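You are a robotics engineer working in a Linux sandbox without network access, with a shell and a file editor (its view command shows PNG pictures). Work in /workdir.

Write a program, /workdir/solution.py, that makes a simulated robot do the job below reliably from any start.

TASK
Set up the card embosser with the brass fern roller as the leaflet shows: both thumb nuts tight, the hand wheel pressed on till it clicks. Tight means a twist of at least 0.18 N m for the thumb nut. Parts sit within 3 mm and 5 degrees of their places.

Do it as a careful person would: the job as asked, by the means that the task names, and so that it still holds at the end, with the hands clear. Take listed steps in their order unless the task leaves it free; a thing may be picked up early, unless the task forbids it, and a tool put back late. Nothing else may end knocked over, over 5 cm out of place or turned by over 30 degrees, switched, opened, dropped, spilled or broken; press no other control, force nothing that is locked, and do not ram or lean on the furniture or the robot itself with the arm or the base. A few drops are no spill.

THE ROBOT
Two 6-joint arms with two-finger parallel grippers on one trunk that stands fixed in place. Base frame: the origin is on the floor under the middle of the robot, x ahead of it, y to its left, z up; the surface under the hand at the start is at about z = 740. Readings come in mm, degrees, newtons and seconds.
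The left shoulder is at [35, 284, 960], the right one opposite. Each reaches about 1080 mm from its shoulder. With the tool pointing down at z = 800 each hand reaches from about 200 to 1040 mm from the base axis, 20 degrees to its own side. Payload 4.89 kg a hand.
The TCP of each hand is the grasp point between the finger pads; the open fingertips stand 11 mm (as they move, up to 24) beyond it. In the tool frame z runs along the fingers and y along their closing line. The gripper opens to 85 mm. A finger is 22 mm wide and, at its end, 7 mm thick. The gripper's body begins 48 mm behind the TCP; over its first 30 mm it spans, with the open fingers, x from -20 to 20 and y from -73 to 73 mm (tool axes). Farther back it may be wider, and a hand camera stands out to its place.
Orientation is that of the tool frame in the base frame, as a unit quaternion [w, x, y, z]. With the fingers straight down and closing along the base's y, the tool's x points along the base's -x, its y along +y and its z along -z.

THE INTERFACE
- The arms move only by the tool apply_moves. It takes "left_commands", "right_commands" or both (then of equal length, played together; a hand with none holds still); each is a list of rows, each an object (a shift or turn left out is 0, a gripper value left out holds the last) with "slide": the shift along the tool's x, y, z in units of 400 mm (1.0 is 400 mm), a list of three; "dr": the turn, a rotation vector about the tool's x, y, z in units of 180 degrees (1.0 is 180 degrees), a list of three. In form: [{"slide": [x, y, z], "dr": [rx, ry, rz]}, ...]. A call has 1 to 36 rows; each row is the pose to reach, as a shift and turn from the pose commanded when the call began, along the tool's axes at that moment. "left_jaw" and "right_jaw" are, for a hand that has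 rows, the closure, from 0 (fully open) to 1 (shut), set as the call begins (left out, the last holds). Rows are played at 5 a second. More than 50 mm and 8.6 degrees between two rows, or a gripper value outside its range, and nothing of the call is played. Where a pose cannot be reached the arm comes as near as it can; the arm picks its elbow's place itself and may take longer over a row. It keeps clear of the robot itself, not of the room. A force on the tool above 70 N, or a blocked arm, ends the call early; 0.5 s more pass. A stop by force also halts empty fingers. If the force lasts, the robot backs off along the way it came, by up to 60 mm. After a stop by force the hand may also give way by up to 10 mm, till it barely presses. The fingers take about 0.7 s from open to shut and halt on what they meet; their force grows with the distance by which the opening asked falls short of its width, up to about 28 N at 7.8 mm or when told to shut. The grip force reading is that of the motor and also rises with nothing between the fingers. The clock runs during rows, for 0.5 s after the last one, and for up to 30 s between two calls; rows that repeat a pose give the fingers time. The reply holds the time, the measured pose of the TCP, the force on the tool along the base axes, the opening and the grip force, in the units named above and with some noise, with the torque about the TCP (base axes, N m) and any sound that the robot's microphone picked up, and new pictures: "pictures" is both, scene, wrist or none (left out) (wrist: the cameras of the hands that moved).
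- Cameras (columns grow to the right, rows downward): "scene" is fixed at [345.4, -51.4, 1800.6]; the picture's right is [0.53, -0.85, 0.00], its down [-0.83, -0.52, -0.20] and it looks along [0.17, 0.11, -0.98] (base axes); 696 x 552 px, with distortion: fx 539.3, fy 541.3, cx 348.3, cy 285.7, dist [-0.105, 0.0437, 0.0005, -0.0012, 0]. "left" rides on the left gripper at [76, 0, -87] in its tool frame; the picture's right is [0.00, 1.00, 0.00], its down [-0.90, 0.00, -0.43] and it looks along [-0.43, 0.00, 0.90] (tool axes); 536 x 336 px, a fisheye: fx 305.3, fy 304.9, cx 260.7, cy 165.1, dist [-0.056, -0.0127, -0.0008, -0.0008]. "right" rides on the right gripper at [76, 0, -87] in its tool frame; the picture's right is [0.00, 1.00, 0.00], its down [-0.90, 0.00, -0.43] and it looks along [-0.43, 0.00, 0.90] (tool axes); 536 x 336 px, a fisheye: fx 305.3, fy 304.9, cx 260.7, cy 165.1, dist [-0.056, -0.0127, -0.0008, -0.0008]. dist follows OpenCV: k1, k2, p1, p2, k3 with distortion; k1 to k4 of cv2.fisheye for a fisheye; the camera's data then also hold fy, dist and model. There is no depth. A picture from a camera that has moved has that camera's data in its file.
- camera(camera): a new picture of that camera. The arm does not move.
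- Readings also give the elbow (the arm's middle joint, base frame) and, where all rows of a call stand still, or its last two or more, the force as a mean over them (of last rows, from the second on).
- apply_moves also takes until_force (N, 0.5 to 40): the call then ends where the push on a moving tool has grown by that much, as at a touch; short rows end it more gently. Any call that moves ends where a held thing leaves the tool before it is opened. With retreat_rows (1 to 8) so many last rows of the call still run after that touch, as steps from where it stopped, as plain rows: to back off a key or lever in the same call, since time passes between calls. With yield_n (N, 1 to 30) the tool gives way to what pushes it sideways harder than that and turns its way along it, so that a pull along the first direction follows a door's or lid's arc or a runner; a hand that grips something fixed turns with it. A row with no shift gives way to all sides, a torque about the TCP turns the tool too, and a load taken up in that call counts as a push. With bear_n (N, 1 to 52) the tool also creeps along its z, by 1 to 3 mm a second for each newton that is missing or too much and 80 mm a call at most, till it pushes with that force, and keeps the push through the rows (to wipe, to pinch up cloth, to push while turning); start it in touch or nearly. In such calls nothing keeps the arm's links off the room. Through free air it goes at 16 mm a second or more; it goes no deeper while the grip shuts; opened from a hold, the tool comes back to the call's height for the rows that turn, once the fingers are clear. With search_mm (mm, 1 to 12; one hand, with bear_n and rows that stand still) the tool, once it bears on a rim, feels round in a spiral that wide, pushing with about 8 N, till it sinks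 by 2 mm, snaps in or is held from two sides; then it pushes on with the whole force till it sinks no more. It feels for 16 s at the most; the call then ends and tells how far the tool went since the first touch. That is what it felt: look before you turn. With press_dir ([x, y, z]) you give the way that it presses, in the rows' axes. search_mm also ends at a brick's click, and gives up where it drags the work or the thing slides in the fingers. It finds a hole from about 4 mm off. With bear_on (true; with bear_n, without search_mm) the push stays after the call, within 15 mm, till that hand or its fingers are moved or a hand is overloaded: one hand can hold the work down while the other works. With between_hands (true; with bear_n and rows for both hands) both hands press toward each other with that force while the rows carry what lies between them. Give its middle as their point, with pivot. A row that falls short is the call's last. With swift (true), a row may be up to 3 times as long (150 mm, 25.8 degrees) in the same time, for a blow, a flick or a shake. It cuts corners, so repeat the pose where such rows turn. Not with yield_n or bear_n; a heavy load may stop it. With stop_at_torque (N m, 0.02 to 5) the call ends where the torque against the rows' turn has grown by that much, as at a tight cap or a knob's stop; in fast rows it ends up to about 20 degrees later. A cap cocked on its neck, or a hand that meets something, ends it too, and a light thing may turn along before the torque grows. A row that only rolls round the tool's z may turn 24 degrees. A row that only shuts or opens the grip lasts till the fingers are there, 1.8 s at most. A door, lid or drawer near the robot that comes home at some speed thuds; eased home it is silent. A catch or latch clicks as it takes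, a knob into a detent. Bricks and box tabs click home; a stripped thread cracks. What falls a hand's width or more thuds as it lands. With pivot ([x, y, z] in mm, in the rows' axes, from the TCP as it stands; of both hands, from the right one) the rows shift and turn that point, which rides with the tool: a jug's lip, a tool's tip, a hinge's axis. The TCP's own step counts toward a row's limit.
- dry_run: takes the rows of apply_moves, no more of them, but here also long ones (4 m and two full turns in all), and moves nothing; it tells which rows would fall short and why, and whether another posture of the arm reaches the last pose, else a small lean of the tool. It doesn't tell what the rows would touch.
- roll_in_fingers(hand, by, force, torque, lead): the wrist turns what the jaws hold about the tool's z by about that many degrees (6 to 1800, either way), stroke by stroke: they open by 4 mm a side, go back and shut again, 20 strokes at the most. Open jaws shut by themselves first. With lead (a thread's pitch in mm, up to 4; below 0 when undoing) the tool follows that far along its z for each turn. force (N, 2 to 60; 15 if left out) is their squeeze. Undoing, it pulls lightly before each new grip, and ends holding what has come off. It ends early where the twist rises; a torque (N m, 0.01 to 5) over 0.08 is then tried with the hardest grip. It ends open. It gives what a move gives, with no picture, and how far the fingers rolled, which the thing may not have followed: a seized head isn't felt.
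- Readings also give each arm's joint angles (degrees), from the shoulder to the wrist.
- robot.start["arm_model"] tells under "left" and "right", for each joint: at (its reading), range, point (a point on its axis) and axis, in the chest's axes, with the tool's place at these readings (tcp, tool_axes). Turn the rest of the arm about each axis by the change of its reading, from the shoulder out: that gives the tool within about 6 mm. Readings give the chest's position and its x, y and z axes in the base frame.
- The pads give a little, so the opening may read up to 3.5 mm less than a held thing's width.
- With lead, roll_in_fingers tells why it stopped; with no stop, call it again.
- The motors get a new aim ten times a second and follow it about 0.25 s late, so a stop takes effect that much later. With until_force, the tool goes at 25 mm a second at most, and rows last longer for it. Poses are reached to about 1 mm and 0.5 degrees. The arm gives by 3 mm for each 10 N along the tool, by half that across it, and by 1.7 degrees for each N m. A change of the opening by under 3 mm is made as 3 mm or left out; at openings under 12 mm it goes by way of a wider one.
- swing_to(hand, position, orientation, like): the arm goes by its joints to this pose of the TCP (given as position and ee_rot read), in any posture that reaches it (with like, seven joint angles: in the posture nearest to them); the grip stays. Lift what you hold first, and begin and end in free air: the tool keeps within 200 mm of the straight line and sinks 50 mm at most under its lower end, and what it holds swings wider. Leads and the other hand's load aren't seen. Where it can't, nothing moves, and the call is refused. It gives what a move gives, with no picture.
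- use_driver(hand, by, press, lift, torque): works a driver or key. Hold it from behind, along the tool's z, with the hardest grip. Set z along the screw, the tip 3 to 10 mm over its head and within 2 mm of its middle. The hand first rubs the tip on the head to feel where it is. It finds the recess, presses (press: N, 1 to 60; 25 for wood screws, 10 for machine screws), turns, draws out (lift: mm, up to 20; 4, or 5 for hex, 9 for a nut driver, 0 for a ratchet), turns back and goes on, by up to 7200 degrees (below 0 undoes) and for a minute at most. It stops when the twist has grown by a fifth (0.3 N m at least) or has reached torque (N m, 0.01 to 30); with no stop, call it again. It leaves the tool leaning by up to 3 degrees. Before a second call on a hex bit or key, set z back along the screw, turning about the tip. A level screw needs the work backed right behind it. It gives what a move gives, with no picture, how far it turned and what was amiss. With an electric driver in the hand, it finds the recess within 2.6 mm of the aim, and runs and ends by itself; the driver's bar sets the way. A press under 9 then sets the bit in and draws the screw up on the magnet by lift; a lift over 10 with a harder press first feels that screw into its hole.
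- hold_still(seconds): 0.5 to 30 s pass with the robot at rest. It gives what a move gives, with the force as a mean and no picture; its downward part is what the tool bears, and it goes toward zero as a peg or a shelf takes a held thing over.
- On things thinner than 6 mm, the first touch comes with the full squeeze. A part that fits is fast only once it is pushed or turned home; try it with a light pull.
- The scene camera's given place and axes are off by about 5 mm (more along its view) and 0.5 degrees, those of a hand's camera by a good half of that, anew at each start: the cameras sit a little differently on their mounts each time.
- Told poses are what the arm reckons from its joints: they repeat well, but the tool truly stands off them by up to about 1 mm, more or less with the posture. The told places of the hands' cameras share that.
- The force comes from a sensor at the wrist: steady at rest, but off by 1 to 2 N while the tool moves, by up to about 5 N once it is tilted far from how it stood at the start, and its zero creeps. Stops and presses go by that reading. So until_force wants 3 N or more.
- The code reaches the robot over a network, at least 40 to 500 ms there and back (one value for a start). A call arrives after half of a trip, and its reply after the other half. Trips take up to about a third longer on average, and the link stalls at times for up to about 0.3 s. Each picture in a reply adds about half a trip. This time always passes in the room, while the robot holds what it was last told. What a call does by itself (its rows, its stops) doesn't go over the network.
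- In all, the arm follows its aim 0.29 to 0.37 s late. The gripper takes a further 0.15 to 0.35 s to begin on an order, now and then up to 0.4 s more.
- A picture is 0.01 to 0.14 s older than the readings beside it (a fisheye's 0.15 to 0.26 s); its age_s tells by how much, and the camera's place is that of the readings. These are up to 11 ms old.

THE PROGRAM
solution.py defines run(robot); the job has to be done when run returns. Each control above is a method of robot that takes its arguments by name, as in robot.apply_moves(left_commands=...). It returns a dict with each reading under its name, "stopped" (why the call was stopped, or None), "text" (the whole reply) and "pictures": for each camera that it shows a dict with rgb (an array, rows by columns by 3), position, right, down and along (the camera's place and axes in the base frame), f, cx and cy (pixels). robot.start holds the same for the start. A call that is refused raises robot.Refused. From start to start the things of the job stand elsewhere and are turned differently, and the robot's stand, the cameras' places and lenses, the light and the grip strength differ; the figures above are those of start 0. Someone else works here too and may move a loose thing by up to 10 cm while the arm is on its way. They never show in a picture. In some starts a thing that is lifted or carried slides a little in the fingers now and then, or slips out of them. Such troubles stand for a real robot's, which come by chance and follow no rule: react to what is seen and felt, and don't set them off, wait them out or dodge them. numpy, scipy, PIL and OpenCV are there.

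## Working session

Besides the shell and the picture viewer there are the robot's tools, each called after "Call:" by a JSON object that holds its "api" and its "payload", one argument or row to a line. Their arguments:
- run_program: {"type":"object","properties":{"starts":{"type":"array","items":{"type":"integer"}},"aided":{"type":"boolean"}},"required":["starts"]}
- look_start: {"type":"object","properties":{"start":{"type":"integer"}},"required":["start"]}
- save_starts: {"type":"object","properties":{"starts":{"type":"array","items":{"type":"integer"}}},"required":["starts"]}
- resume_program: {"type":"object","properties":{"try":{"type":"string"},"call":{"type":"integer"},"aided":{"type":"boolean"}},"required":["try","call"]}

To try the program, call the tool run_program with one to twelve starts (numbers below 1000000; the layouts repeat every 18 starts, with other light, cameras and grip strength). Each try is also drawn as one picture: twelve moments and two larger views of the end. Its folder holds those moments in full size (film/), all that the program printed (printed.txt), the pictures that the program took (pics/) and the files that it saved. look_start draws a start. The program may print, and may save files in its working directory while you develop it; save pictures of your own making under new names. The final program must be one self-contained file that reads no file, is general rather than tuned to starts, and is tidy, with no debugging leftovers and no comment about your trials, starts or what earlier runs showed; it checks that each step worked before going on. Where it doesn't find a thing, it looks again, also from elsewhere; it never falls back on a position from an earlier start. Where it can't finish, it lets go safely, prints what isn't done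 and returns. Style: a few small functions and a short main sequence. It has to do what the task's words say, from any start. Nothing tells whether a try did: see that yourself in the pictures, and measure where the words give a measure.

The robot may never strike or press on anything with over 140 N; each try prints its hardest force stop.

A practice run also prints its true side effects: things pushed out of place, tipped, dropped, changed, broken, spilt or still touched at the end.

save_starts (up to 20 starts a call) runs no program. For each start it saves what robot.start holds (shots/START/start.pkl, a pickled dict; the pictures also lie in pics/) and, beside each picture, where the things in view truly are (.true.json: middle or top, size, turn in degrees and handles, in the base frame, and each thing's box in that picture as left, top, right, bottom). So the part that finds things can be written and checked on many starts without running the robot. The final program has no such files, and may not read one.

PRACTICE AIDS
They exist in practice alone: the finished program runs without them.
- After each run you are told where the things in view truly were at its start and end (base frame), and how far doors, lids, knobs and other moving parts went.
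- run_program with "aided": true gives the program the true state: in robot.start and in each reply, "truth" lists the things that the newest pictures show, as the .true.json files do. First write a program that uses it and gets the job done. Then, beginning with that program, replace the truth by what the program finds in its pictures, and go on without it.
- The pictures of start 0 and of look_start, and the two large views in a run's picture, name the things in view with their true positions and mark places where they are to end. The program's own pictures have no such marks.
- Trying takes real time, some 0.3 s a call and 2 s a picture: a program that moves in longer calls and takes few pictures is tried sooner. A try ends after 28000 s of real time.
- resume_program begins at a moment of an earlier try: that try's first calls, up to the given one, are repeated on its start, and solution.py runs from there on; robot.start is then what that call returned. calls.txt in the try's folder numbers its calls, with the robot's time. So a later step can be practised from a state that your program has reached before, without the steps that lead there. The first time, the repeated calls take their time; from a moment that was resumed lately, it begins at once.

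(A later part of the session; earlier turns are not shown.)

```bash
cd /workdir; cat src/c_vision.py src/d_arm.py
```

```text
# ---------------------------------------------------------------- seeing

class View:
    """A hand camera's picture. The mount corrects the camera's told place; the fingers hide some of it."""

    def __init__(self, picture, mount, fingers):
        self.lens, self.mount, self.fingers = picture, mount, fingers
        self.image = cv2.GaussianBlur(picture['rgb'].astype(np.float32), (0, 0), 0.6)
        axes = Rotation.from_matrix(np.array([picture[k] for k in ('right', 'down', 'along')]).T)
        self.told = pose(picture['position'], axes.as_rotvec(degrees=True))

    @property
    def at(self):
        return self.told @ self.mount

    @property
    def eye(self):
        return self.at[:3, 3]

    def pixels(self, points):
        """Where points, given in the camera's axes, show in the picture."""
        lens, r = self.lens, np.hypot(points[:, 0], points[:, 1]) + 1e-9
        angle = np.minimum(np.arctan2(r, points[:, 2]), 1.4)
        scale = angle * np.polyval([*lens['dist'][::-1], 1], angle ** 2) / r
        return (lens['cx'], lens['cy']) + points[:, :2] * scale[:, None] * (lens['f'], lens['fy'])

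    def ray(self, pixel):
        lens = self.lens
        K = np.array([[lens['f'], 0, lens['cx']], [0, lens['fy'], lens['cy']], [0, 0, 1]])
        flat = cv2.fisheye.undistortPoints(np.array([[pixel]], float), K, np.array(lens['dist'], float))[0, 0]
        return self.at[:3, :3] @ (*flat, 1)

    def on_level(self, pixel, height):
        """The point at this height that a pixel shows."""
        ray = self.ray(pixel)
        return self.eye + ray * (height - self.eye[2]) / min(ray[2], -1e-3)

    def shape(self, points):
        """The convex outline that points make in the picture."""
        return cv2.convexHull(self.pixels(carry(inv(self.at), points)).astype(np.float32))

    def inside(self, pixels):
        return ((pixels > 3) & (pixels < np.array(self.image.shape[1::-1]) - 4)).all(1)


def likeness(rgb, paint):
    """From 0 to 1: how much the colours look like this paint rather than like the bench's wood."""
    log = np.log(rgb + 6)
    red, blue, light = log[..., 0] - log[..., 1], log[..., 2] - log[..., 1], log.mean(-1)
    grey = np.minimum((blue - red + 0.45) / 0.25, (red + 0.3) / 0.15)
    green = np.minimum((-red - 0.1) / 0.25, (0.15 - blue) / 0.1)
    return np.clip({
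        'red': (red - 0.5) / 0.35,
        'yellow': (-blue - red - 0.3) / 0.5,
        'brass': (-blue - red - 0.26) / 0.2,
        'steel': grey,
        'black': np.minimum(grey, (4.75 - light) / 0.4),
        'dark': (4.8 - light) / 1.0,
        'pure green': green,
        'green': np.maximum(green, np.minimum((0.2 - red) / 0.12, (4.7 - light) / 0.4)),
    }[paint], 0, 1)


def outline(solids, eye, blockers):
    """Points on the visible outline of each painted solid, with the way along it and the way inward."""
    for solid in solids:
        facing = solid.edge_faces[..., :3] @ eye + solid.edge_faces[..., 3] > 0
        ends = solid.points[solid.edges[facing[:, 0] != facing[:, 1]]]
        if solid.paint is None or not len(ends):
            continue
        counts = np.maximum(1, (norm(ends[:, 1] - ends[:, 0], axis=1) / 2).astype(int))
        share = np.concatenate([(np.arange(n) + 0.5) / n for n in counts])[:, None]
        first, last = np.repeat(ends, counts, axis=0).transpose(1, 0, 2)
        points = first + share * (last - first)
        shows = first_crossing(blockers, eye, points, 1.0) > 1
        for other in solids:
            if other is not solid:
                shows &= other.crossing(eye, points, 0.4) > (1e9 if other.paint == solid.paint else 1)
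        if shows.any():
            yield solid.paint, points[shows], (last - first)[shows], (solid.points.mean(0) - points)[shows]


def edges_near(view, solids, T, reach, blockers):
    """For the model at T in the camera's axes: its outline's points in the picture, their paints, the
    picture's edge near each and that edge's normal, which is zero where there is none."""
    steps = np.arange(-reach - 2, reach + 2.1, 0.5)
    found = [(np.zeros((0, 3)), np.zeros(0, str), np.zeros((0, 2)), np.zeros((0, 2)))]
    for paint, points, along, inward in outline(solids, inv(T)[:3, 3], blockers):
        here, ahead, within = (view.pixels(carry(T, points + 0.01 * way)) for way in (0, along, inward))
        normal = (ahead - here)[:, ::-1] * (1, -1)
        normal *= (np.sign(((here - within) * normal).sum(1)) / (norm(normal, axis=1) + 1e-12))[:, None]
        line = (here[:, None] + steps[:, None] * normal[:, None]).astype(np.float32)
        colours = cv2.remap(view.image, line, None, cv2.INTER_LINEAR, borderMode=cv2.BORDER_REPLICATE)
        like = likeness(colours, paint)
        leaves = np.clip(like[:, 1:-9] - like[:, 9:-1], 0, 1)
        slope = norm(colours[:, 5:-3] - colours[:, 3:-5], axis=2)
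        before, peak, after = slope[:, :-2], slope[:, 1:-1], slope[:, 2:]
        merit = peak * leaves * ((peak >= before) & (peak >= after) & (peak > 5) & (leaves > 0.25))
        best = np.arange(len(points)), merit.argmax(1)
        bend = np.minimum(before[best] - 2 * peak[best] + after[best], -1e-6)
        offset = steps[best[1] + 5] + 0.25 * np.clip((before[best] - after[best]) / bend, -1, 1)
        columns = points, np.full(len(points), paint), here + offset[:, None] * normal, normal * (merit[best] > 0)[:, None]
        found.append([column[view.inside(here)] for column in columns])
    return [np.concatenate(column) for column in zip(*found)]


def fit(views, solids, T, spread, reaches, blockers=(), axes=None, mount_spread=(0,) * 6):
    """Moves the model from T till its outline lies on the pictures' edges. The spreads say how far each
    shift and turn is expected to be off: of the model, in the given axes or else in the base's, and of the
    camera's mount. Gives the pose and the share of the outline that was matched."""
    scale = np.array([*spread, *mount_spread], float)
    free = np.flatnonzero(scale)
    axes = pose(T[:3, 3]) if axes is None else axes
    hiding = [placed([*blockers, *view.fingers], inv(T)) for view in views]

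    def unpack(x):
        change = np.zeros(12)
        change[free] = x * scale[free]
        return axes @ pose(change[:3], change[3:6]) @ inv(axes) @ T, pose(change[6:9], change[9:])

    def misses(x):
        model, mount = unpack(x)
        return np.concatenate([((view.pixels(carry(inv(view.at @ mount) @ model, points)) - edge) * normal).sum(1)
                               for view, (points, _, edge, normal) in zip(views, matches)])

    x = np.zeros(len(free))
    for reach in reaches:
        model, mount = unpack(x)
        matches = [edges_near(view, solids, inv(view.at @ mount) @ model, reach, hides) for view, hides in zip(views, hiding)]
        for tolerance in reach * np.array([1, 0.5, 0.3, 0.2]):
            miss = misses(x)
            slopes = np.array([(misses(x + 1e-3 * unit) - miss) / 1e-3 for unit in np.eye(len(x))])
            weight = 200 * len(views) / max(len(miss), 40) / (1 + (miss / tolerance) ** 2)
            x -= np.linalg.solve(slopes * weight @ slopes.T + np.eye(len(x)), slopes * weight @ miss + x)
    _, paints, _, normals = (np.concatenate(column) for column in zip(*matches))
    hits = [((abs(misses(x)) < 1) & normals.any(1))[paints == paint] for paint in set(paints)]
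    score = sum(hit.mean() * min(len(hit), 30) for hit in hits) / max(sum(min(len(hit), 30) for hit in hits), 20)
    model, mount = unpack(x)
    if any(mount_spread):
        views[0].mount[:] = views[0].mount @ mount
    return model, score


def blobs(view, paint):
    """The convex outlines of the picture's patches of this paint."""
    mask = (likeness(view.image, paint) > 0.5).astype(np.uint8)
    if paint == 'brass':
        mask = cv2.morphologyEx(mask, cv2.MORPH_CLOSE, np.ones((7, 7), np.uint8))
    mask = cv2.morphologyEx(mask, cv2.MORPH_OPEN, np.ones((3, 3), np.uint8))
    contours = cv2.findContours(mask, cv2.RETR_EXTERNAL, cv2.CHAIN_APPROX_NONE)[0]
    return [cv2.convexHull(c).astype(np.float32) for c in contours if cv2.contourArea(c) > 30]


def middle(polygon):
    m = cv2.moments(polygon)
    return np.array([m['m10'], m['m01']]) / max(m['m00'], 1e-9)


def overlap(a, b):
    both = cv2.intersectConvexConvex(a, b)[0]
    return both / max(cv2.contourArea(a) + cv2.contourArea(b) - both, 1)


def lay_on(view, blob, corners, T):
    """Shifts a body level from T so that it shows over the blob. Gives its pose and the overlap."""
    centre = carry(T, corners).mean(0)
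    goal = view.on_level(middle(blob), centre[2])
    T = pose(goal - centre) @ T
    T = pose(goal - view.on_level(middle(view.shape(carry(T, corners))), centre[2])) @ T
    return T, overlap(view.shape(carry(T, corners)), blob)


def headings(view, blob, corners, rest, span):
    """The poses, turned from this rest on the table, that cover a blob better than their neighbours."""
    if lay_on(view, blob, corners, raised(rest, TABLE))[1] < 0.2:
        return []
    laid = [lay_on(view, blob, corners, pose((0, 0, TABLE), (0, 0, yaw)) @ rest) for yaw in range(-span // 2, span // 2, 10)]
    cover = np.array([share for _, share in laid])
    peaks = (cover >= np.roll(cover, 1)) & (cover >= np.roll(cover, -1)) & (cover > max(cover.max() - 0.1, 0.45))
    return [laid[i] for i in np.flatnonzero(peaks)]


def resting(views, kind, shows, blockers):
    """The parts of this kind that the pictures show at rest on the table or in their stands."""
    rests = [(kind.lying(tilt, spin), span) for tilt, spin, span in kind.rests]
    rests += [(pose(kind.stand * UP), rests[0][1])] * bool(kind.stand)
    parts = []
    for view in views:
        for blob in blobs(view, kind.paint):
            point = view.on_level(middle(blob), TABLE + 15)
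            if shows(view, point) and not any(p.score > 0.7 and norm(p.at[:2, 3] - point[:2]) < 20 for p in parts):
                for T, cover in [guess for rest in rests for guess in headings(view, blob, kind.body, *rest)]:
                    T, score = fit(views, kind.solids, T, (8, 8, 0.1, 0, 0, 8), (6, 3, 2), blockers)
                    parts.append(Part(kind, T, score * min(cover / 0.75, 1)))
    return parts


def askew(views, kind, shows, blockers):
    """The parts of this kind that two pictures show lying anyhow."""
    parts, centre = [], (kind.body.min(0) + kind.body.max(0)) / 2
    attitudes = [pose(turn=turn) @ pose(-centre) for turn in Rotation.random(1200).as_rotvec(degrees=True)]
    for pair in product(*(blobs(view, kind.paint) for view in views)):
        rays = np.array([view.ray(middle(blob)) for view, blob in zip(views, pair)])
        lengths = np.linalg.lstsq(rays.T * SIDES, views[1].eye - views[0].eye, rcond=None)[0]
        ends = [view.eye + length * ray for view, length, ray in zip(views, lengths, rays)]
        point = np.mean(ends, axis=0)

        def cover(T):
            return np.mean([overlap(view.shape(carry(T, kind.body) + point), blob) for view, blob in zip(views, pair)])

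        if (norm(ends[0] - ends[1]) < np.ptp(kind.body, axis=0).max() / 3 and all(shows(view, point) for view in views)
                and max(map(cover, attitudes[:30])) > 0.25):
            for T in sorted(attitudes, key=cover)[-20:]:
                parts.append(Part(kind, *fit(views, kind.solids, pose(point) @ T, (6, 6, 6, 12, 12, 12), (10, 6, 3, 2), blockers)))
    return parts


def distinct(parts):
    """Of parts that are said to lie in one place, the best seen one."""
    kept = []
    for part in sorted(parts, key=lambda part: -part.score):
        if part.score > 0.3 and all(norm(part.middle[:2] - other.middle[:2]) > 22 for other in kept):
            kept.append(part)
    return kept


# ---------------------------------------------------------------- the arms

REACH = 810         # upper arm and forearm, a little short of straight
MOST_LEAN = 63
CAMERA = pose((76, 0, -87), (0, -25.5, 0))
BALL = np.array([p / norm(p) for p in box(*[(-1, 0, 1)] * 3) if p.any()])
DETOURS = sorted(box((0, -60, -140, -240), (0, -80, 80), (0, 40, 100, 170, 260)), key=norm)


@lru_cache
def hand_skin(width):
    """Points all over the gripper at this opening, in the tool's axes."""
    tip, half = fingertip(width), width / 2
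    boxes = [((-20, 20), (-60 - half / 3, 60 + half / 3), (-96, -50)), ((-56, -30), (-19, 19), (-123, -85)),
             ((62, 97), (-14, 14), (-118, -85))]
    for s in SIDES:
        boxes += [((-11, 11), (s * half, s * (half + 7.5)), (tip - 38, tip)),
                  ((-9, 9), (s * (half + 7), s * (half + 14)), (tip - 40, tip - 6)),
                  ((-17, 17), (s * half, s * (half + 32)), (tip - 70, tip - 43))]
    return np.vstack([skin(*b) for b in boxes] + [drum('z', 38, range(-200, -100, 12), sides=16)])


def aimed(place, yaw=0, lean=0):
    """A tool pose that points down, turned by yaw and then leaning ahead."""
    return pose(place) @ about('z', yaw) @ about('y', -lean) @ DOWN


def lean_of(T):
    return angle_between(T[:3, 2], -UP)


class Hand:
    def __init__(self, robot, name):
        self.robot, self.name, self.side = robot, name, 1 if name == 'left' else -1
        self.base = np.add(robot.start['chest position'], robot.start['arm_model'][name]['point'][0])
        self.home = aimed((440, self.side * 470, 1060))
        self.mount = np.eye(4)          # the camera's true place in its told axes
        self.frame = None               # the embosser's frame as this hand reckons it
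        self.load = self.hold = None    # the part it holds, and that part's pose in the tool's axes
        self.read(robot.start)

    def read(self, reply):
        w, *xyz = reply[self.name + '_ee_rot']
        self.at = pose(reply[self.name + '_position'], Rotation.from_quat([*xyz, w]).as_rotvec(degrees=True))
        self.width = reply[self.name + '_gripper_width']
        self.force = np.array(reply[self.name + '_force'])
        self.torque = np.array(reply[self.name + '_ft_torque'])
        self.stopped, self.heard = reply.get('stopped'), str(reply.get('heard', ''))
        self.reply = reply  #DEV

    def heading(self, T):
        """The way the arm points, seen from above, at a tool pose."""
        x, y = (T[:3, 3] - 242 * T[:3, 2] - self.base)[:2]
        return np.degrees(np.arctan2(y, x) + self.side * np.arcsin(min(134 / np.hypot(x, y), 1)))

    def roll(self, T):
        """How far the last joint is turned from its middle at a tool pose."""
        yaw = np.degrees(np.arctan2(-T[1, 0] - T[0, 1], T[1, 1] - T[0, 0]))
        return (yaw - self.heading(T) + 180) % 360 - 180

    def wrist(self, T):
        """The wrist's three joints at a tool pose, outermost first."""
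        heading = np.radians(self.heading(T))
        across = np.array([-np.sin(heading), np.cos(heading), 0])
        outer, ahead = T[:3, 3] - 242 * T[:3, 2], np.cross(T[:3, 2], across)
        second = outer - 100 * ahead / norm(ahead)
        return np.array([outer, second, second + self.side * 134 * across])

    def stretch(self, T):
        return norm(self.wrist(T)[2] - self.base)

    def effort(self, T):
        """What a tool pose costs in stretch, lean and roll; infinite where the arm can't take it."""
        stretch, lean, roll = self.stretch(T), lean_of(T), abs(self.roll(T))
        if stretch > REACH or lean > MOST_LEAN or roll > 155:
            return np.inf
        return stretch / 30 + max(stretch - 770, 0) / 3 + lean / 2 + roll / 15

    def room(self, T, width, obstacles, load=()):
        """How much room the hand, its wrist and its load have at a tool pose."""
        bodies = carry(T, np.vstack([hand_skin(round(width)), *load])), np.vstack(self.wrist(T)[:, None] + 64 * BALL)
        return min(clearance(points, obstacles) for points in bodies)

    def line(self, A, B, step=40):
        """Poses from A to B that are one row apart. The wrist unwinds rather than pass through its limit."""
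        def numbers(T):
            axis = np.cross(-UP, T[:3, 2])
            return np.r_[T[:3, 3], axis / (norm(axis) + 1e-12) * lean_of(T), self.heading(T) + self.roll(T)]
        a, b = numbers(A), numbers(B)
        count = int(max(norm((b - a)[:3]) / step, (norm((b - a)[3:6]) + abs(b - a)[6]) / 8)) + 1
        return [pose(x[:3], x[3:6]) @ about('z', x[6]) @ DOWN for x in np.linspace(a, b, count + 1)[1:]]

    def drawn_in(self, T):
        """The pose, moved toward the shoulder as far as is needed to reach it with ease."""
        inward = np.r_[(self.base - T[:3, 3])[:2], 0]
        for _ in range(40):
            if self.stretch(T) > REACH - 15:
                T = pose(10 * inward / norm(inward)) @ T
        return T

    def route(self, goal, width, obstacles):
        """The shortest way to the goal, with two corners at most, that keeps clear of the obstacles.
        It may pass close to them only near its ends."""
        load = [carry(self.hold, self.load.kind.skin)] if self.load else []
        ends = [(T, self.room(T, width, obstacles, load)) for T in (self.at, goal)]

        def clear(A, B):
            return all(self.stretch(T) < REACH + 4 and self.room(T, width, obstacles, load)
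                       >= min(15, *(room - 1 + max(apart(T, end) - 20, 0) / 8 for end, room in ends))
                       for T in self.line(A, B, 15))

        corners = [[end] + [self.drawn_in(pose(shift) @ end) for shift in DETOURS[1:]] for end, _ in ends]
        reached = lru_cache(None)(lambda end, i: i == 0 or clear(corners[end][0], corners[end][i]))
        ways = [((i, j), (self.at, A, B, goal)) for (i, A), (j, B) in product(*map(enumerate, corners))]
        for (i, j), stops in sorted(ways, key=lambda way: sum(map(apart, way[1], way[1][1:]))):
            if reached(0, i) and reached(1, j) and clear(*stops[1:3]):
                return [T for A, B in zip(stops, stops[1:]) if A is not B for T in self.line(A, B) + [B]]
        raise Trouble(f'the {self.name} hand has no clear way')

    def play(self, poses, width=None, **options):
        """Moves through the poses, and stops early where the robot does."""
        if width is not None:
            options[self.name + '_jaw'] = float(np.clip((84.8 - width) / 84.8, 0, 1))
        for first in range(0, len(poses), 36):
            steps = [inv(self.at) @ T for T in poses[first:first + 36]]
            rows = [{'slide': list(T[:3, 3] / 400), 'dr': list(turn_of(T) / 180)} for T in steps]
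            try:
                self.read(self.robot.apply_moves(**{self.name + '_commands': rows}, **options))
            except self.robot.Refused as refusal:
                raise Trouble(f'a move was refused: {refusal}')
            if self.stopped or self.heard:  #DEV
                log('   stopped:', str(self.stopped)[:100], self.heard)  #DEV
            if self.load and self.width < 8:
                raise Trouble(f'the {self.load.kind.name} slipped out of the fingers')
            if self.stopped:
                break

    def go(self, goal, step=40, **options):
        self.play(self.line(self.at, goal, step) + [goal], **options)

    def settle(self, goal):
        """Goes to a pose, and corrects what is left of the error."""
        for _ in range(3):
            self.go(goal, step=15)
            if apart(self.at, goal) < 0.4:
                break

    def bear(self, force, way=-UP, rows=5):
        self.play([self.at] * rows, bear_n=force, press_dir=list(self.at[:3, :3].T @ way))

    def set_fingers(self, width):
        self.play([self.at] * 5, width)

    def look(self):
        tip, half = fingertip(self.width), self.width / 2
        fingers = [Solid(box((-w, w), (s * half, s * (half + thick)), z)).at(self.at) for s in SIDES
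                   for w, thick, z in ((11, 12, (tip - 40, tip)), (18, 32, (tip - 80, tip - 38)))]
        return View(self.robot.camera(camera=self.name)['pictures'][self.name], self.mount, fingers)
```

```bash
cd /workdir; cat src/e_bench.py src/f_plan.py
```

```text
# ---------------------------------------------------------------- what lies where

class Bench:
    """What is known of the things on the bench."""

    def __init__(self, robot):
        self.hands = [Hand(robot, 'left'), Hand(robot, 'right')]
        self.frame = None
        self.fixed = [TABLE_TOP]    # solids to keep clear of that are no parts
        self.tall = []              # solids that hide what is behind them: the frame and the leaflet
        self.loose, self.fitted = [], []

    def parts(self, but=None):
        return [solid for part in self.loose + self.fitted if part is not but for solid in part.solids]

    def obstacles(self, but=None):
        return self.fixed + self.parts(but)

    def covers(self, but=None):
        return self.tall + self.parts(but)

    def shows(self, view, point, but=None):
        """Whether a point is over the bench, with nothing known on the sight line to it."""
        place = carry(inv(self.frame), point)
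        return ((place[:2] > BENCH[0]).all() and (place[:2] < BENCH[1]).all() and 0 < place[2] < 170
                and first_crossing(self.covers(but) + view.fingers, view.eye, point)[0] > 1.01)

    def travel(self, hand, goal, width=None):
        """Moves a hand through free air, with the other one out of the way."""
        other = self.hands[self.hands[0] is hand]
        if apart(other.at, other.home) > 30 and goal is not hand.home:
            self.travel(other, other.home)
        hand.play(hand.route(goal, max(hand.width, width or 0), self.obstacles(hand.load)), width)
        if apart(hand.at, goal) > 8:
            raise Trouble(f'the {hand.name} hand was stopped on its way')

    def look_from(self, hand, T):
        self.travel(hand, T, 85)
        return hand.look()

    def viewpoints(self, hand, target, ways):
        """Of the ways (yaw, lean, distance) to look at a point, the tool poses that are free and in reach."""
        obstacles = self.obstacles()
        for yaw, lean, distance in ways:
            T = backed(aimed(target, yaw, lean) @ pose(turn=turn_of(CAMERA)), distance) @ inv(CAMERA)
            if hand.effort(T) < np.inf and hand.stretch(T) < REACH - 10 and hand.room(T, 85, obstacles) > 15:
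                yield T


def find_frame(bench):
    for x, y in ((600, 0), (640, -150), (520, 100)):
        view = bench.look_from(bench.hands[1], aimed((x, y, 1110), lean=-12))
        corners = np.vstack([solid.points for solid in FRAME])
        starts = [T for blob in blobs(view, 'pure green') for T, _ in headings(view, blob, corners, np.eye(4), 60)]
        fits = [fit([view], FRAME, T, (20, 20, 3, 0, 0, 10), (12, 8, 4, 2)) for T in starts]
        frame, score = max(fits, key=lambda f: f[1], default=(None, 0))
        log('frame', score, frame)  #DEV
        if score > 0.4:
            bench.frame, bench.tall = frame, placed(FRAME, frame)
            bench.fixed += bench.tall + [WALL.at(frame)]
            return
    raise Trouble('the frame is not to be seen')


def find_leaflet(bench):
    """Finds the leaflet that stands behind the frame, so as to keep clear of it."""
    hand = bench.hands[1]
    for y in (0, -100, 100):
        view = bench.look_from(hand, hand.drawn_in(aimed(carry(bench.frame, (-170, y, 340)))))
        starts = [bench.frame @ pose((x, side, 0)) for x in (85, 115) for side in range(-120, 121, 30)]
        fits = [fit([view], LEAFLET, T, (20, 20, 0, 0, 0, 4), (14, 6, 3), bench.tall) for T in starts]
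        leaflet, score = max(fits, key=lambda f: f[1])
        log('leaflet', score, leaflet, sorted(round(f[1], 2) for f in fits)[-4:])  #DEV
        if score > 0.6:
            bench.tall = bench.tall + placed(LEAFLET, leaflet)
            bench.fixed += placed(LEAFLET_BULK, leaflet)
            return
    raise Trouble('the leaflet is not to be seen')


def calibrate(bench, hand):
    """Looks at the empty frame from several sides to learn its place and how the camera is mounted."""
    views = []
    for yaw, leans, distances in ((-60, (10, 25, 40), (270, 330)), (0, (-15, 0, 15), (300, 350)), (0, (30, 40), (230, 270)),
                                  (50, (0, 15, 30), (220, 260)), (90, (10, 25), (230, 290))):
        ways = product([-hand.side * yaw], leans, distances)
        views += [bench.look_from(hand, T) for T in islice(bench.viewpoints(hand, carry(bench.frame, (0, 0, 70)), ways), 1)]
    hand.frame, score = fit(views, FRAME, bench.frame, (5, 5, 2, 0, 0, 2), (10, 6, 3, 2, 2),
                            mount_spread=(2, 2, 4, 0.3, 0.3, 0.3))
    log('calibrated', hand.name, len(views), score, hand.frame, hand.mount)  #DEV
    if score < 0.5:
        raise Trouble(f"the {hand.name} camera's pictures of the frame don't agree")
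    moved = hand.frame @ inv(bench.frame)
    bench.frame, bench.tall, bench.fixed[1:] = hand.frame, placed(bench.tall, moved), placed(bench.fixed[1:], moved)


# From where the bench is looked over: the hand, its place in the frame's axes and its yaw.
LOOKOUTS = ((0, -150, 230, 0), (1, -130, -260, 0), (1, -170, 0, 0), (1, 40, -400, 45), (0, 40, 400, -45),
            (1, -40, -160, 80), (0, -40, 160, -80))


def look_round(bench):
    for which, x, y, yaw in LOOKOUTS:
        hand = bench.hands[which]
        yield bench.look_from(hand, hand.drawn_in(aimed(carry(bench.frame, (x, y, 320)), yaw)))


def survey(bench):
    """Looks over the bench, from more places till all the parts have been seen well."""
    kinds, seen = [kind for kind, _ in STEPS], []
    for count, view in enumerate(look_round(bench), 1):
        seen = distinct(seen + [part for kind in set(kinds) for part in resting([view], kind, bench.shows, bench.tall)])
        parts = [part for kind in set(kinds) for part in [p for p in seen if p.kind is kind][:kinds.count(kind)]]
        log('survey', [(p.kind.name, round(p.score, 2), p.at) for p in seen])  #DEV
        if count >= 2 and len(parts) == len(kinds) and min(part.score for part in parts) > 0.45:
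            break
    bench.loose = parts
    for part in parts:
        bench.fixed += placed({FERN: CRADLE, WHEEL: CHOCK}.get(part.kind, []), part.at)


def close_views(bench, part):
    """Two pictures of a part's place from near by and from different sides."""
    covers, points = bench.covers(part), carry(part.at, part.kind.skin)
    spots = []
    for hand in bench.hands:
        for T in bench.viewpoints(hand, part.middle, product(range(-135, 136, 45), (-10, 15, 35), (210, 280))):
            eye = (T @ CAMERA)[:3, 3]
            hidden = np.mean(first_crossing(covers, eye, points) < 1)
            cost = hand.effort(T) + 80 * hidden + norm(eye - part.middle) / 10 + abs(lean_of(T) - 15) + np.random.uniform(0, 6)
            spots.append((cost, hand, T, eye - part.middle))
    pairs = [(a[0] + b[0] + abs(angle_between(a[3], b[3]) - 55) / 2, a[1], a[2], b[2])
             for a, b in product(spots, spots) if a[1] is b[1] and angle_between(a[3], b[3]) > 25]
    _, hand, *poses = min(pairs, key=lambda pair: pair[0], default=(0, None))
    return [bench.look_from(hand, T) for T in sorted(poses, key=lambda T: apart(T, hand.at))]


def recognise(bench, views, part, seat):
    """The part as the pictures show it, or None. It may lie at rest, in its seat, where it was, or anyhow."""
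    kind, covers = part.kind, bench.covers(part)

    def shows(view, point):
        return bench.shows(view, point, part)

    found = resting(views, kind, shows, covers)
    for hint in [part.at] + [bench.frame @ seat] * bool(apart(part.at, bench.frame @ seat) < 100):
        T, score = fit(views, kind.solids, hint, (3,) * 6, (8, 4, 2), covers)
        found.append(Part(kind, T, 0.9 * score))
    if max(p.score for p in found) < 0.5:
        found += [Part(kind, p.at, 0.9 * p.score) for p in askew(views, kind, shows, covers)]
    others = [other for other in bench.loose + bench.fitted if other is not part and other.kind is kind]
    found = [p for p in distinct(found) if all(norm(p.middle - other.middle) > 15 for other in others)]
    log('recognise', kind.name, part.at, [(round(p.score, 2), p.at) for p in found])  #DEV
    return max(found, key=lambda p: p.score - norm(p.middle - part.middle) / 500, default=None)


def inspect(bench, part, seat):
    """Looks at a part from near by and notes how it lies. False if it isn't there."""
    for _ in range(3):
        views = close_views(bench, part)
        seen = recognise(bench, views, part, seat) if views else None
        keep(bench, views, part, seen)  #DEV
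        if not seen:
            return False
        moved = norm(seen.middle - part.middle)
        part.at, part.score = seen.at, seen.score
        if moved < 40:
            break
    return True


def patches(bench, view, part):
    """Places where a picture shows the part's paint, in about its size, on nothing that is known."""
    for blob in blobs(view, part.kind.paint):
        far = view.on_level(middle(blob), TABLE + 10)
        point = view.eye + (far - view.eye) * min(first_crossing(bench.covers(part), view.eye, far, 0)[0] - 0.03, 1)
        if bench.shows(view, point, part) and lay_on(view, blob, part.kind.body, pose(point))[1] > 0.2:
            yield point


def find(bench, part, seat):
    """Finds a part where it was, or else anywhere on the bench."""
    if inspect(bench, part, seat):
        return
    tried = []
    for view in look_round(bench):
        for point in list(patches(bench, view, part)):
            if sum(norm(point - other) < 30 for other in tried) < 2:
                tried.append(point)
                part.at = pose(point)
                if inspect(bench, part, seat):
                    return
    raise Trouble(f'the {part.kind.name} is not to be seen')


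# ---------------------------------------------------------------- choosing hands and grips

LIFT = 40           # how far a part is lifted before it is carried
STAND_OFF = 45      # from this far back the hand comes to a grip
LINE_UP = 12        # this far clear of the embosser a part is lined up with its seat
STROKE = 135        # the wrist turns a nut from this roll to the opposite one


@dataclass(eq=False)
class Plan:
    cost: float
    hand: Hand
    grip: Grip
    start: np.ndarray = None    # the part where it lies, in axes that suit the grip
    goal: np.ndarray = None     # the part where it is taken to


def by_cost(plans):
    return sorted((plan for plan in plans if plan.cost < np.inf), key=lambda plan: plan.cost)


def from_above(at, grip):
    return lean_of(at @ grip.tool) < MOST_LEAN and carry(at, grip.tips)[:, 2].min() > TABLE + 1.2


def grip_room(hand, at, grip, obstacles):
    """How much room a hand has while it comes to a part that lies so, grips it and lifts it."""
    tool = at @ grip.tool
    poses = [backed(tool, back) for back in (fingertip(grip.opening) - fingertip(grip.width), 20, STAND_OFF)]
    poses.append(raised(tool, LIFT))
    if max(map(hand.effort, poses)) == np.inf or hand.room(tool, grip.opening, [TABLE_TOP]) < 1:
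        return -np.inf
    return min(hand.room(T, grip.opening, [s for s in obstacles if s is not TABLE_TOP]) for T in poses)


def takes(bench, part, choices):
    """The ways in which a hand reaches these grips on a part where it lies, whatever stands round it."""
    starts = [(part.at @ turn, grip) for turn, grip in product(part.kind.turns, choices)]
    return by_cost(Plan(grip.cost + hand.effort(start @ grip.tool), hand, grip, start)
                   for start, grip in starts if from_above(start, grip) for hand in bench.hands)


def with_room(plans, part, obstacles):
    """Those of the plans that have room to take the part; the less room, the more they cost."""
    for plan in plans:
        room = grip_room(plan.hand, plan.start, plan.grip, obstacles)
        if room > 3 and grip_room(plan.hand, plan.start, plan.grip, part.solids) > 2:
            plan.cost += 2 * max(12 - room, 0)
            yield plan


def seating(hand, kind, grip, seat, obstacles):
    """How a hand that holds a part so best brings it into its seat. The cost is infinite if it can't."""
    def poses(goal):
        return [way_in(kind, goal, distance) @ grip.tool for distance in (0, kind.entry + LINE_UP)]

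    def cost(goal):
        unwound = abs(hand.roll(goal @ grip.tool) - STROKE) / 5 if kind is NUT else 0
        return max(map(hand.effort, poses(goal))) + unwound

    goals = [hand.frame @ seat @ turn for turn in kind.turns]
    for plan in by_cost(Plan(cost(goal), hand, grip, goal=goal) for goal in goals if from_above(goal, grip)):
        room = min(hand.room(T, grip.width + 6, obstacles) for T in poses(plan.goal))
        if room > 1.5:
            plan.cost += 3 * max(4 - room, 0)
            return plan
    return Plan(np.inf, hand, grip)


def plan_fitting(bench, part, seat, obstacles, tries=12):
    """The best way to take a part straight to its seat, or None."""
    ending = lru_cache(None)(lambda hand, grip: seating(hand, part.kind, grip, seat, obstacles))
    plans = [Plan(p.cost + ending(p.hand, p.grip).cost, p.hand, p.grip, p.start, ending(p.hand, p.grip).goal)
             for p in takes(bench, part, part.kind.fitting)]
    return next(iter(by_cost(islice(with_room(by_cost(plans), part, obstacles), tries))), None)


def free_places(bench, part):
    """Places in the open on the bench, the handiest first."""
    others = [s for s in bench.obstacles(part) if s is not TABLE_TOP]
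    places = [np.r_[carry(bench.frame, (x, y, 0))[:2], TABLE]
              for x, y in product((-130, -100, -60, -20), range(-340, 341, 40))]
    gaps = [clearance(place[None] + 10 * UP, others, 100) for place in places]
    costs = [norm(place - part.at[:3, 3]) / 8 + norm(place - bench.frame[:3, 3]) / 8 - gap
             for place, gap in zip(places, gaps)]
    return [places[i] for i in np.argsort(costs)[:10] if gaps[i] > 40]


def plan_moving(bench, part, seat):
    """A way to take a part to the open and to lay it down there in the handiest rest that can be had."""
    kind, obstacles, places = part.kind, bench.obstacles(part), free_places(bench, part)
    others, ways = [s for s in obstacles if s is not TABLE_TOP], takes(bench, part, kind.moving)
    for rank, (tilt, spin, _) in enumerate(kind.rests):
        lying = [raised(kind.lying(tilt, spin) @ turn, 2.5) for turn in kind.turns]
        rest = {grip: min((T for T in lying if from_above(raised(T, TABLE), grip)), default=None,
                          key=lambda T: lean_of(T @ grip.tool)) for grip in {way.grip for way in ways}}
        plans = by_cost(Plan(way.cost + lean_of(rest[way.grip] @ way.grip.tool) / 2, way.hand, way.grip, way.start)
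                        for way in ways if rest[way.grip] is not None)
        for plan in by_cost(islice(with_room(plans, part, obstacles), 12)):
            hand, grip = plan.hand, plan.grip
            for place in places:
                goals = [pose(place, (0, 0, yaw)) @ rest[grip] for yaw in range(0, 360, 30)]
                for goal in sorted(goals, key=lambda goal: hand.effort(goal @ grip.tool))[:6]:
                    if (grip_room(hand, goal, grip, obstacles) > 10 and clearance(carry(goal, kind.skin), others) >= 20
                            and (rank or plan_fitting(bench, Part(kind, raised(goal, -2.5)), seat, obstacles, 1))):
                        return Plan(plan.cost, hand, grip, plan.start, raised(goal, -2.5))
    raise Trouble(f'no hand can take the {kind.name} where it lies')
```

```bash
cd /workdir; cat src/g_job.py src/z_dev.py; cat dev/refit.py
```

```text
# ---------------------------------------------------------------- handling the parts

TIGHT = 0.28        # N m; the task asks for 0.18
FLATS = 24.8        # a nut reads narrower than this when it is held by its flats
# Where a part is tried, in turn, from the place that the pictures give for its seat.
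NUDGES = ((0, 0), (0, 0), (0, 1), (0, -1), (0.8, 0), (-0.8, 0), (0, 2), (0, -2))


def close_on(hand, at, grip, opening):
    """Comes down round a part that lies so and grips it."""
    tool = at @ grip.tool
    hand.settle(backed(tool, 22))
    hand.go(tool, step=6, until_force=8)
    if apart(hand.at, tool) < 2.5:
        hand.set_fingers(0)
        log('  gripped', inv(tool) @ hand.at, hand.width, hand.reply[hand.name + '_grasp_force'], hand.force)  #DEV
        if abs(hand.width - grip.width) < 3:
            return
        hand.set_fingers(opening)
    hand.go(backed(tool, STAND_OFF))
    raise Trouble('the fingers did not close on the part')


def onto_flats(hand, at, grip, opening):
    """Grips a nut anew, turned a little, till the pads lie on two of its flats. Gives the nut's pose."""
    way = -1 if hand.roll(hand.at) * at[2, 2] > 0 else 1
    for _ in range(2):
        if hand.width < FLATS:
            break
        turn = 22.5 - np.degrees(np.arccos(min(hand.width / 26.05, 1)))
        at, way = at @ about('z', way * turn), way if turn > 11 else -way
        hand.set_fingers(opening)
        hand.go(backed(hand.at, 22))
        close_on(hand, at, grip, opening)
    return at


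def take(bench, part, plan):
    """Takes a last look at a part, grips it and lifts it."""
    hand, grip = plan.hand, plan.grip
    bench.travel(hand, backed(plan.start @ grip.tool, STAND_OFF), grip.opening)
    at, score = fit([hand.look()], part.kind.solids, plan.start, (2, 2, 0.05, 0, 0, 0.5), (8, 4, 2), bench.covers(part))
    log('take', hand.name, part.kind.name, score, inv(plan.start) @ at, 'tool', at @ grip.tool, lean_of(at @ grip.tool))  #DEV
    if score < part.score / 2 or apart(at, plan.start) > 5:
        raise Trouble(f'the {part.kind.name} is no longer where it was')
    close_on(hand, at, grip, grip.opening)
    part.at = onto_flats(hand, at, grip, grip.opening) if part.kind is NUT and abs(at[2, 2]) > 0.9 else at
    miss = inv(hand.at) @ part.at @ grip.tool
    hand.load, hand.hold = part, pose(miss[:3, 3] * (1, 0, 1), turn_of(miss) * (0, 1, 0)) @ inv(grip.tool)
    hand.go(raised(hand.at, LIFT), step=15)


def check_hold(hand, view):
    """Measures how the part sits in the fingers. Gives how far it has slid."""
    part, held = hand.load, hand.at @ hand.hold
    axes = pose(carry(held, part.kind.body).mean(0), turn_of(hand.at))
    level, tilted = (fit([view], part.kind.solids, held, (2, 0.3, 2, 0, tilt, 0), (12, 6, 3, 2), axes=axes) for tilt in (0, 6))
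    at, score = tilted if tilted[1] > level[1] + 0.1 else level
    log('  hold', level[1], inv(axes) @ level[0] @ inv(held) @ axes, tilted[1], inv(axes) @ tilted[0] @ inv(held) @ axes)  #DEV
    if score < 0.25:
        return 0
    hand.hold = inv(hand.at) @ at
    return apart(at, held)


def let_go(hand, play):
    """Opens the fingers by so much and draws them back."""
    if hand.load:
        hand.load.at, hand.load = hand.at @ hand.hold, None
    hand.set_fingers(hand.width + play)
    hand.go(backed(hand.at, STAND_OFF), step=15)


def put_down(bench, hand, place):
    bench.travel(hand, raised(place, 25) @ inv(hand.hold))
    check_hold(hand, hand.look())
    hand.go(raised(place, -1) @ inv(hand.hold), step=5, until_force=4)
    log('  set down', inv(place) @ hand.at @ hand.hold, hand.force)  #DEV
    let_go(hand, 12)


def line_up(bench, hand, goal):
    """Brings the held part just short of its seat. Gives the seat as it is seen from there."""
    part = hand.load
    bench.travel(hand, way_in(part.kind, goal, part.kind.entry + LINE_UP) @ inv(hand.hold))
    view = hand.look()
    check_hold(hand, view)
    blockers = placed(part.kind.solids, hand.at @ hand.hold) + bench.parts(part)
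    frame, score = fit([view], FRAME, hand.frame, (0.2, 0.2, 0, 0, 0, 0.05), (3, 2), blockers)
    log('  frame here', score, inv(hand.frame) @ frame)  #DEV
    return frame @ inv(hand.frame) @ goal


def turn_nut(hand, stud, angle, **options):
    """Turns the hand clockwise about a stud."""
    angles = np.linspace(0, angle, int(angle / 8.4) + 2)[1:]
    hand.play([stud @ about('z', -a) @ inv(stud) @ hand.at for a in (*angles, angle)], **options)


def threaded(hand, stud):
    """Turns the held nut onto its stud, and tries it with a light pull."""
    turn_nut(hand, stud, hand.roll(hand.at) + STROKE, bear_n=4, stop_at_torque=0.1)
    pressed = hand.force[2]
    hand.go(raised(hand.at, 3.5), step=1)
    log('  pulled', pressed, hand.force, inv(stud) @ hand.at @ hand.hold)  #DEV
    if hand.force[2] > pressed - 7:
        return False
    hand.go(raised(hand.at, -2))
    return True


def insert(bench, hand, goal):
    """Brings the held part into its seat by sight and by feel, and lets go of it there."""
    kind = hand.load.kind
    inward = goal[:3, 3] - way_in(kind, goal, 1)[:3, 3]
    for x, y in NUDGES:
        seat = pose((x, 0, y) if kind is WHEEL else (x, y, 0)) @ line_up(bench, hand, goal)
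        hand.settle(way_in(kind, seat, kind.entry + 2) @ inv(hand.hold))
        log('  lined up', inv(seat) @ hand.at @ hand.hold, hand.force)  #DEV
        for _ in range(3):
            hand.go(way_in(kind, seat, -1.5) @ inv(hand.hold), step=4, until_force=5)
            short = (seat - hand.at @ hand.hold)[:3, 3] @ inward
            log('  in', inv(seat) @ hand.at @ hand.hold, hand.force)  #DEV
            if short < kind.slack + 2:
                break
        if short < kind.slack + 2 and (kind is not NUT or threaded(hand, seat)):
            return let_go(hand, 7)
        hand.go(pose(-inward * (kind.entry + LINE_UP - short)) @ hand.at, step=15)
    raise Trouble(f'the {kind.name} does not go into its seat')


def fastening(bench, part, seat, choices):
    """The best hand and grip for working on a part in its seat."""
    plans = by_cost(seating(hand, part.kind, grip, seat, bench.obstacles(part)) for hand, grip in product(bench.hands, choices))
    if not plans:
        raise Trouble(f'no hand reaches the {part.kind.name}')
    return plans[0].hand, plans[0].grip, plans[0].goal


def draw_tight(hand, stud, idle):
    """Turns a snug nut on in small steps. True when the twist is high enough."""
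    for _ in range(10):
        hand.play([hand.at] * 3)
        log('    twist', hand.torque[2] - idle, hand.roll(hand.at), hand.width)  #DEV
        if hand.torque[2] - idle > TIGHT:
            return True
        turn_nut(hand, stud, 3)
    return False


def tighten(bench, nut, seat):
    """Screws a nut down stroke by stroke. Between strokes the fingers pass over the bridge's handle."""
    hand, grip, at = fastening(bench, nut, seat, NUT.fitting)
    at = raised(at, 1)
    bench.travel(hand, backed(at @ grip.tool, 25), 31)
    for _ in range(12):
        idle = hand.torque[2]
        close_on(hand, at, grip, 31)
        at = onto_flats(hand, at, grip, 31)
        turn_nut(hand, at, hand.roll(hand.at) + STROKE, bear_n=4, stop_at_torque=0.1)
        log('  stroke', hand.roll(hand.at), inv(at @ grip.tool)[:3] @ hand.at[:, 3], hand.force, hand.torque, hand.width)  #DEV
        nut.fast = bool(hand.stopped) and draw_tight(hand, at, idle)
        hand.set_fingers(31)
        hand.go(backed(hand.at, 25))
        if nut.fast:
            return
        roll = hand.roll(hand.at)
        back = (STROKE + 15 - roll) // 45 * 45
        at = at @ about('z', roll + back - hand.roll(at @ grip.tool))
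        hand.play([hand.at @ about('z', -a) for a in np.arange(22.5, back + 1, 22.5)])
    raise Trouble('the thumb nut does not get tight')


def press_home(bench, wheel, seat):
    """Presses on the wheel's cap with the fingertips, harder and harder till it clicks."""
    hand, grip, at = fastening(bench, wheel, seat, PRESSING)
    bench.travel(hand, way_in(WHEEL, at, WHEEL.entry + LINE_UP) @ grip.tool, 0)
    hand.go(at @ grip.tool, step=4, until_force=5)
    for force in range(10, 43, 4):
        hand.bear(force, at[:3, 1], 8)
        log('  press', force, inv(at @ grip.tool) @ hand.at, hand.force, hand.heard)  #DEV
        if 'snap' in hand.heard or 'click' in hand.heard:
            wheel.fast = True
            break
    hand.go(pose(-40 * at[:3, 1]) @ hand.at, step=10)


def recover(bench):
    """After a mishap: notes where a lost part has fallen, or puts a held one back, and frees the hand."""
    for hand in bench.hands:
        if hand.load and hand.width > 8:
            try:
                put_down(bench, hand, hand.load.at)
            except Trouble as trouble:
                print(f'Could not put it back: {trouble}.')
        if hand.load:
            part, hand.load = hand.load, None
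            place = (hand.at @ hand.hold)[:3, 3]
            fall = max(first_crossing(bench.obstacles(part), place, place - UP)[0] - 10, 0)
            part.at = raised(hand.at @ hand.hold, -fall)
            hand.go(backed(hand.at, STAND_OFF))


# ---------------------------------------------------------------- the job

def in_seat(bench, part, seat):
    kind, goal = part.kind, bench.frame @ seat
    axis = 'xyz'.index(kind.axis)
    off = min(apart(part.at, way_in(kind, goal, short)) for short in np.linspace(0, 0 if part.fast else kind.slack, 7))
    log('in seat?', off, angle_between(part.at[:3, axis], goal[:3, axis]), inv(goal) @ part.at)  #DEV
    return off < 3 and angle_between(part.at[:3, axis], goal[:3, axis]) < 5


def bring(bench, part, seat):
    """Takes a part to its seat or, where no grip allows that, to a better place or rest on the bench."""
    fitting = plan_fitting(bench, part, seat, bench.obstacles(part))
    plan = fitting or plan_moving(bench, part, seat)
    take(bench, part, plan)
    (insert if fitting else put_down)(bench, plan.hand, plan.goal)


def fit_part(bench, kind, seat):
    """Works at one step of the leaflet till the part is seen in its seat, and is fast where it has to be."""
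    near = bench.frame @ seat
    part = min((p for p in bench.loose if p.kind is kind), key=lambda p: apart(p.at, near), default=Part(kind, near))
    fasten = {NUT: tighten, WHEEL: press_home}.get(kind)
    for _ in range(20):
        find(bench, part, seat)
        try:
            if not in_seat(bench, part, seat):
                bring(bench, part, seat)
            elif fasten and not part.fast:
                fasten(bench, part, seat)
            else:
                bench.loose = [p for p in bench.loose if p is not part]
                bench.fitted.append(Part(kind, near))
                return
        except Trouble as trouble:
            print(f'Trying again: {trouble}.')
            recover(bench)
    raise Trouble(f'the {kind.name} could not be fitted')


def run(robot):
    bench = Bench(robot)
    try:
        find_frame(bench)
        find_leaflet(bench)
        for hand in bench.hands[::-1]:
            calibrate(bench, hand)
        survey(bench)
        for kind, seat in STEPS:
            fit_part(bench, kind, seat)
        print('Done.')
    except Trouble as trouble:
        print(f'Stopped: {trouble}. Not fitted:', ', '.join(kind.name for kind, _ in STEPS[len(bench.fitted):]))
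    for hand in bench.hands:
        bench.travel(hand, hand.home)


import pickle as _pickle, sys as _sys, time as _time


def _fmt(a):
    if isinstance(a, np.ndarray) and a.shape == (4, 4):
        return '<' + ' '.join(f'{v:.1f}' for v in a[:3, 3]) + ' | ' + ' '.join(f'{v:.1f}' for v in turn_of(a)) + '>'
    if isinstance(a, np.ndarray):
        return '[' + ' '.join(f'{v:.2f}' for v in a.ravel()) + ']'
    if isinstance(a, (list, tuple)):
        return '(' + ', '.join(_fmt(v) for v in a) + ')'
    if isinstance(a, (float, np.floating)):
        return f'{a:.2f}'
    return str(a)


_clock, _count, _live = [0], [0], __name__ != 'solution'
_read = Hand.read


def _timed(self, reply):
    _clock[0] = reply.get('clock', 0)
    _read(self, reply)


Hand.read = _timed


def log(*args):
    if _live or getattr(log, 'on', False):
        print(f'{_clock[0]:5.0f}', *[_fmt(a) for a in args])


def _plain(ss):
    return [s.__dict__ for s in ss]


def _views(views):
    return [({k: v for k, v in view.lens.items()}, view.mount.copy(), _plain(view.fingers)) for view in views]


def keep(bench, views, part, seen):
    if _live:
        _count[0] += 1
        name = f'k{_count[0]:03d}_inspect'
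        parts = lambda ps: [(p.kind.name, p.at.copy()) for p in ps if p is not part]
        _pickle.dump(dict(views=_views(views), frame=bench.frame, tall=_plain(bench.tall), loose=parts(bench.loose), fitted=parts(bench.fitted),
                          kind=part.kind.name, at=part.at.copy(), seen=seen and (seen.at, seen.score)), open(name + '.pkl', 'wb'))
        print('   [' + name + ']')


_fit = fit


def fit(views, solids, T, spread, reaches, blockers=(), **options):
    before = _views(views) if 'mount_spread' in options else None
    result = _fit(views, solids, T, spread, reaches, blockers, **options)
    frame = _sys._getframe(1)
    caller = frame.f_code.co_name
    if caller == '<genexpr>' and 'axes' in options and spread[4] == 0:
        caller = 'hold'
    if _live and caller in ('take', 'hold', 'line_up', 'calibrate'):
        _count[0] += 1
        name = f'k{_count[0]:03d}_{caller}'
        _pickle.dump(dict(views=before or _views(views), solids=_plain(solids), T=T, spread=spread, reaches=reaches, blockers=_plain(blockers),
                          options=options, result=result), open(name + '.pkl', 'wb'))
        print('   [' + name + ']', end=' ')
    return result
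import sys, pickle, glob, cv2, numpy as np
sys.path.insert(0,'/workdir')
import solution as S
from solution import *
K={k.name:k for k,_ in STEPS}
def sol(ds):
    out=[]
    for d in ds:
        s=Solid.__new__(Solid); s.__dict__=d; out.append(s)
    return out
def load(f):
    d=pickle.load(open(f,'rb'))
    d['views']=[View(l,m,sol(g)) for l,m,g in d['views']]
    for k in('solids','blockers','tall'):
        if k in d: d[k]=sol(d[k])
    if 'kind' in d:
        b=Bench.__new__(Bench); b.frame=d['frame']; b.tall=d['tall']; b.fixed=[]
        b.loose=[Part(K[n],T) for n,T in d['loose']]; b.fitted=[Part(K[n],T) for n,T in d['fitted']]
        d['bench']=b; d['part']=Part(K[d['kind']],d['at']); d['seat']=STEPS[min(len(b.fitted),7)][1]
    return d
def overlay(view, solids, T, blockers=(), scale=2, reach=2, marks=True):
    image = cv2.resize(view.lens['rgb'], None, fx=scale, fy=scale, interpolation=cv2.INTER_CUBIC)[..., ::-1].copy()
    if not marks: return image
    C, local = inv(view.at) @ T, placed([*blockers,*view.fingers], inv(T))
    points, paints, edge, normal = edges_near(view, solids, C, reach, local)
    px=view.pixels(carry(C, points)); miss = abs(((px - edge) * normal).sum(1))
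    for p, m, n in zip((px + 0.5) * scale - 0.5, miss, normal):
        cv2.circle(image, tuple(int(round(v)) for v in p), 1, (255,0,255) if not n.any() else (0, 255, 0) if m < 1 else (255, 200, 0), -1)
    return image
def crop(view,solids,T,blockers=(),scale=5,pad=14,reach=2,marks=True,flip=True):
    im=overlay(view,solids,T,blockers,scale,reach,marks)
    px=view.pixels(carry(inv(view.at)@T,np.vstack([s.points for s in solids])))
    a=np.maximum(px.min(0)-pad,0).astype(int)*scale; b=(px.max(0)+pad).astype(int)*scale
    im=im[a[1]:b[1],a[0]:b[0]]
    return im
def row(ims,out=None):
    h=max(i.shape[0] for i in ims)
    im=np.hstack([np.pad(i,((0,h-i.shape[0]),(0,4),(0,0))) for i in ims])
    if out: cv2.imwrite(out,im)
    return im
def grid(ims,cols,out):
    rows=[row(ims[i:i+cols]) for i in range(0,len(ims),cols)]
    w=max(r.shape[1] for r in rows)
    cv2.imwrite(out,np.vstack([np.pad(r,((0,4),(0,w-r.shape[1]),(0,0))) for r in rows]))
```

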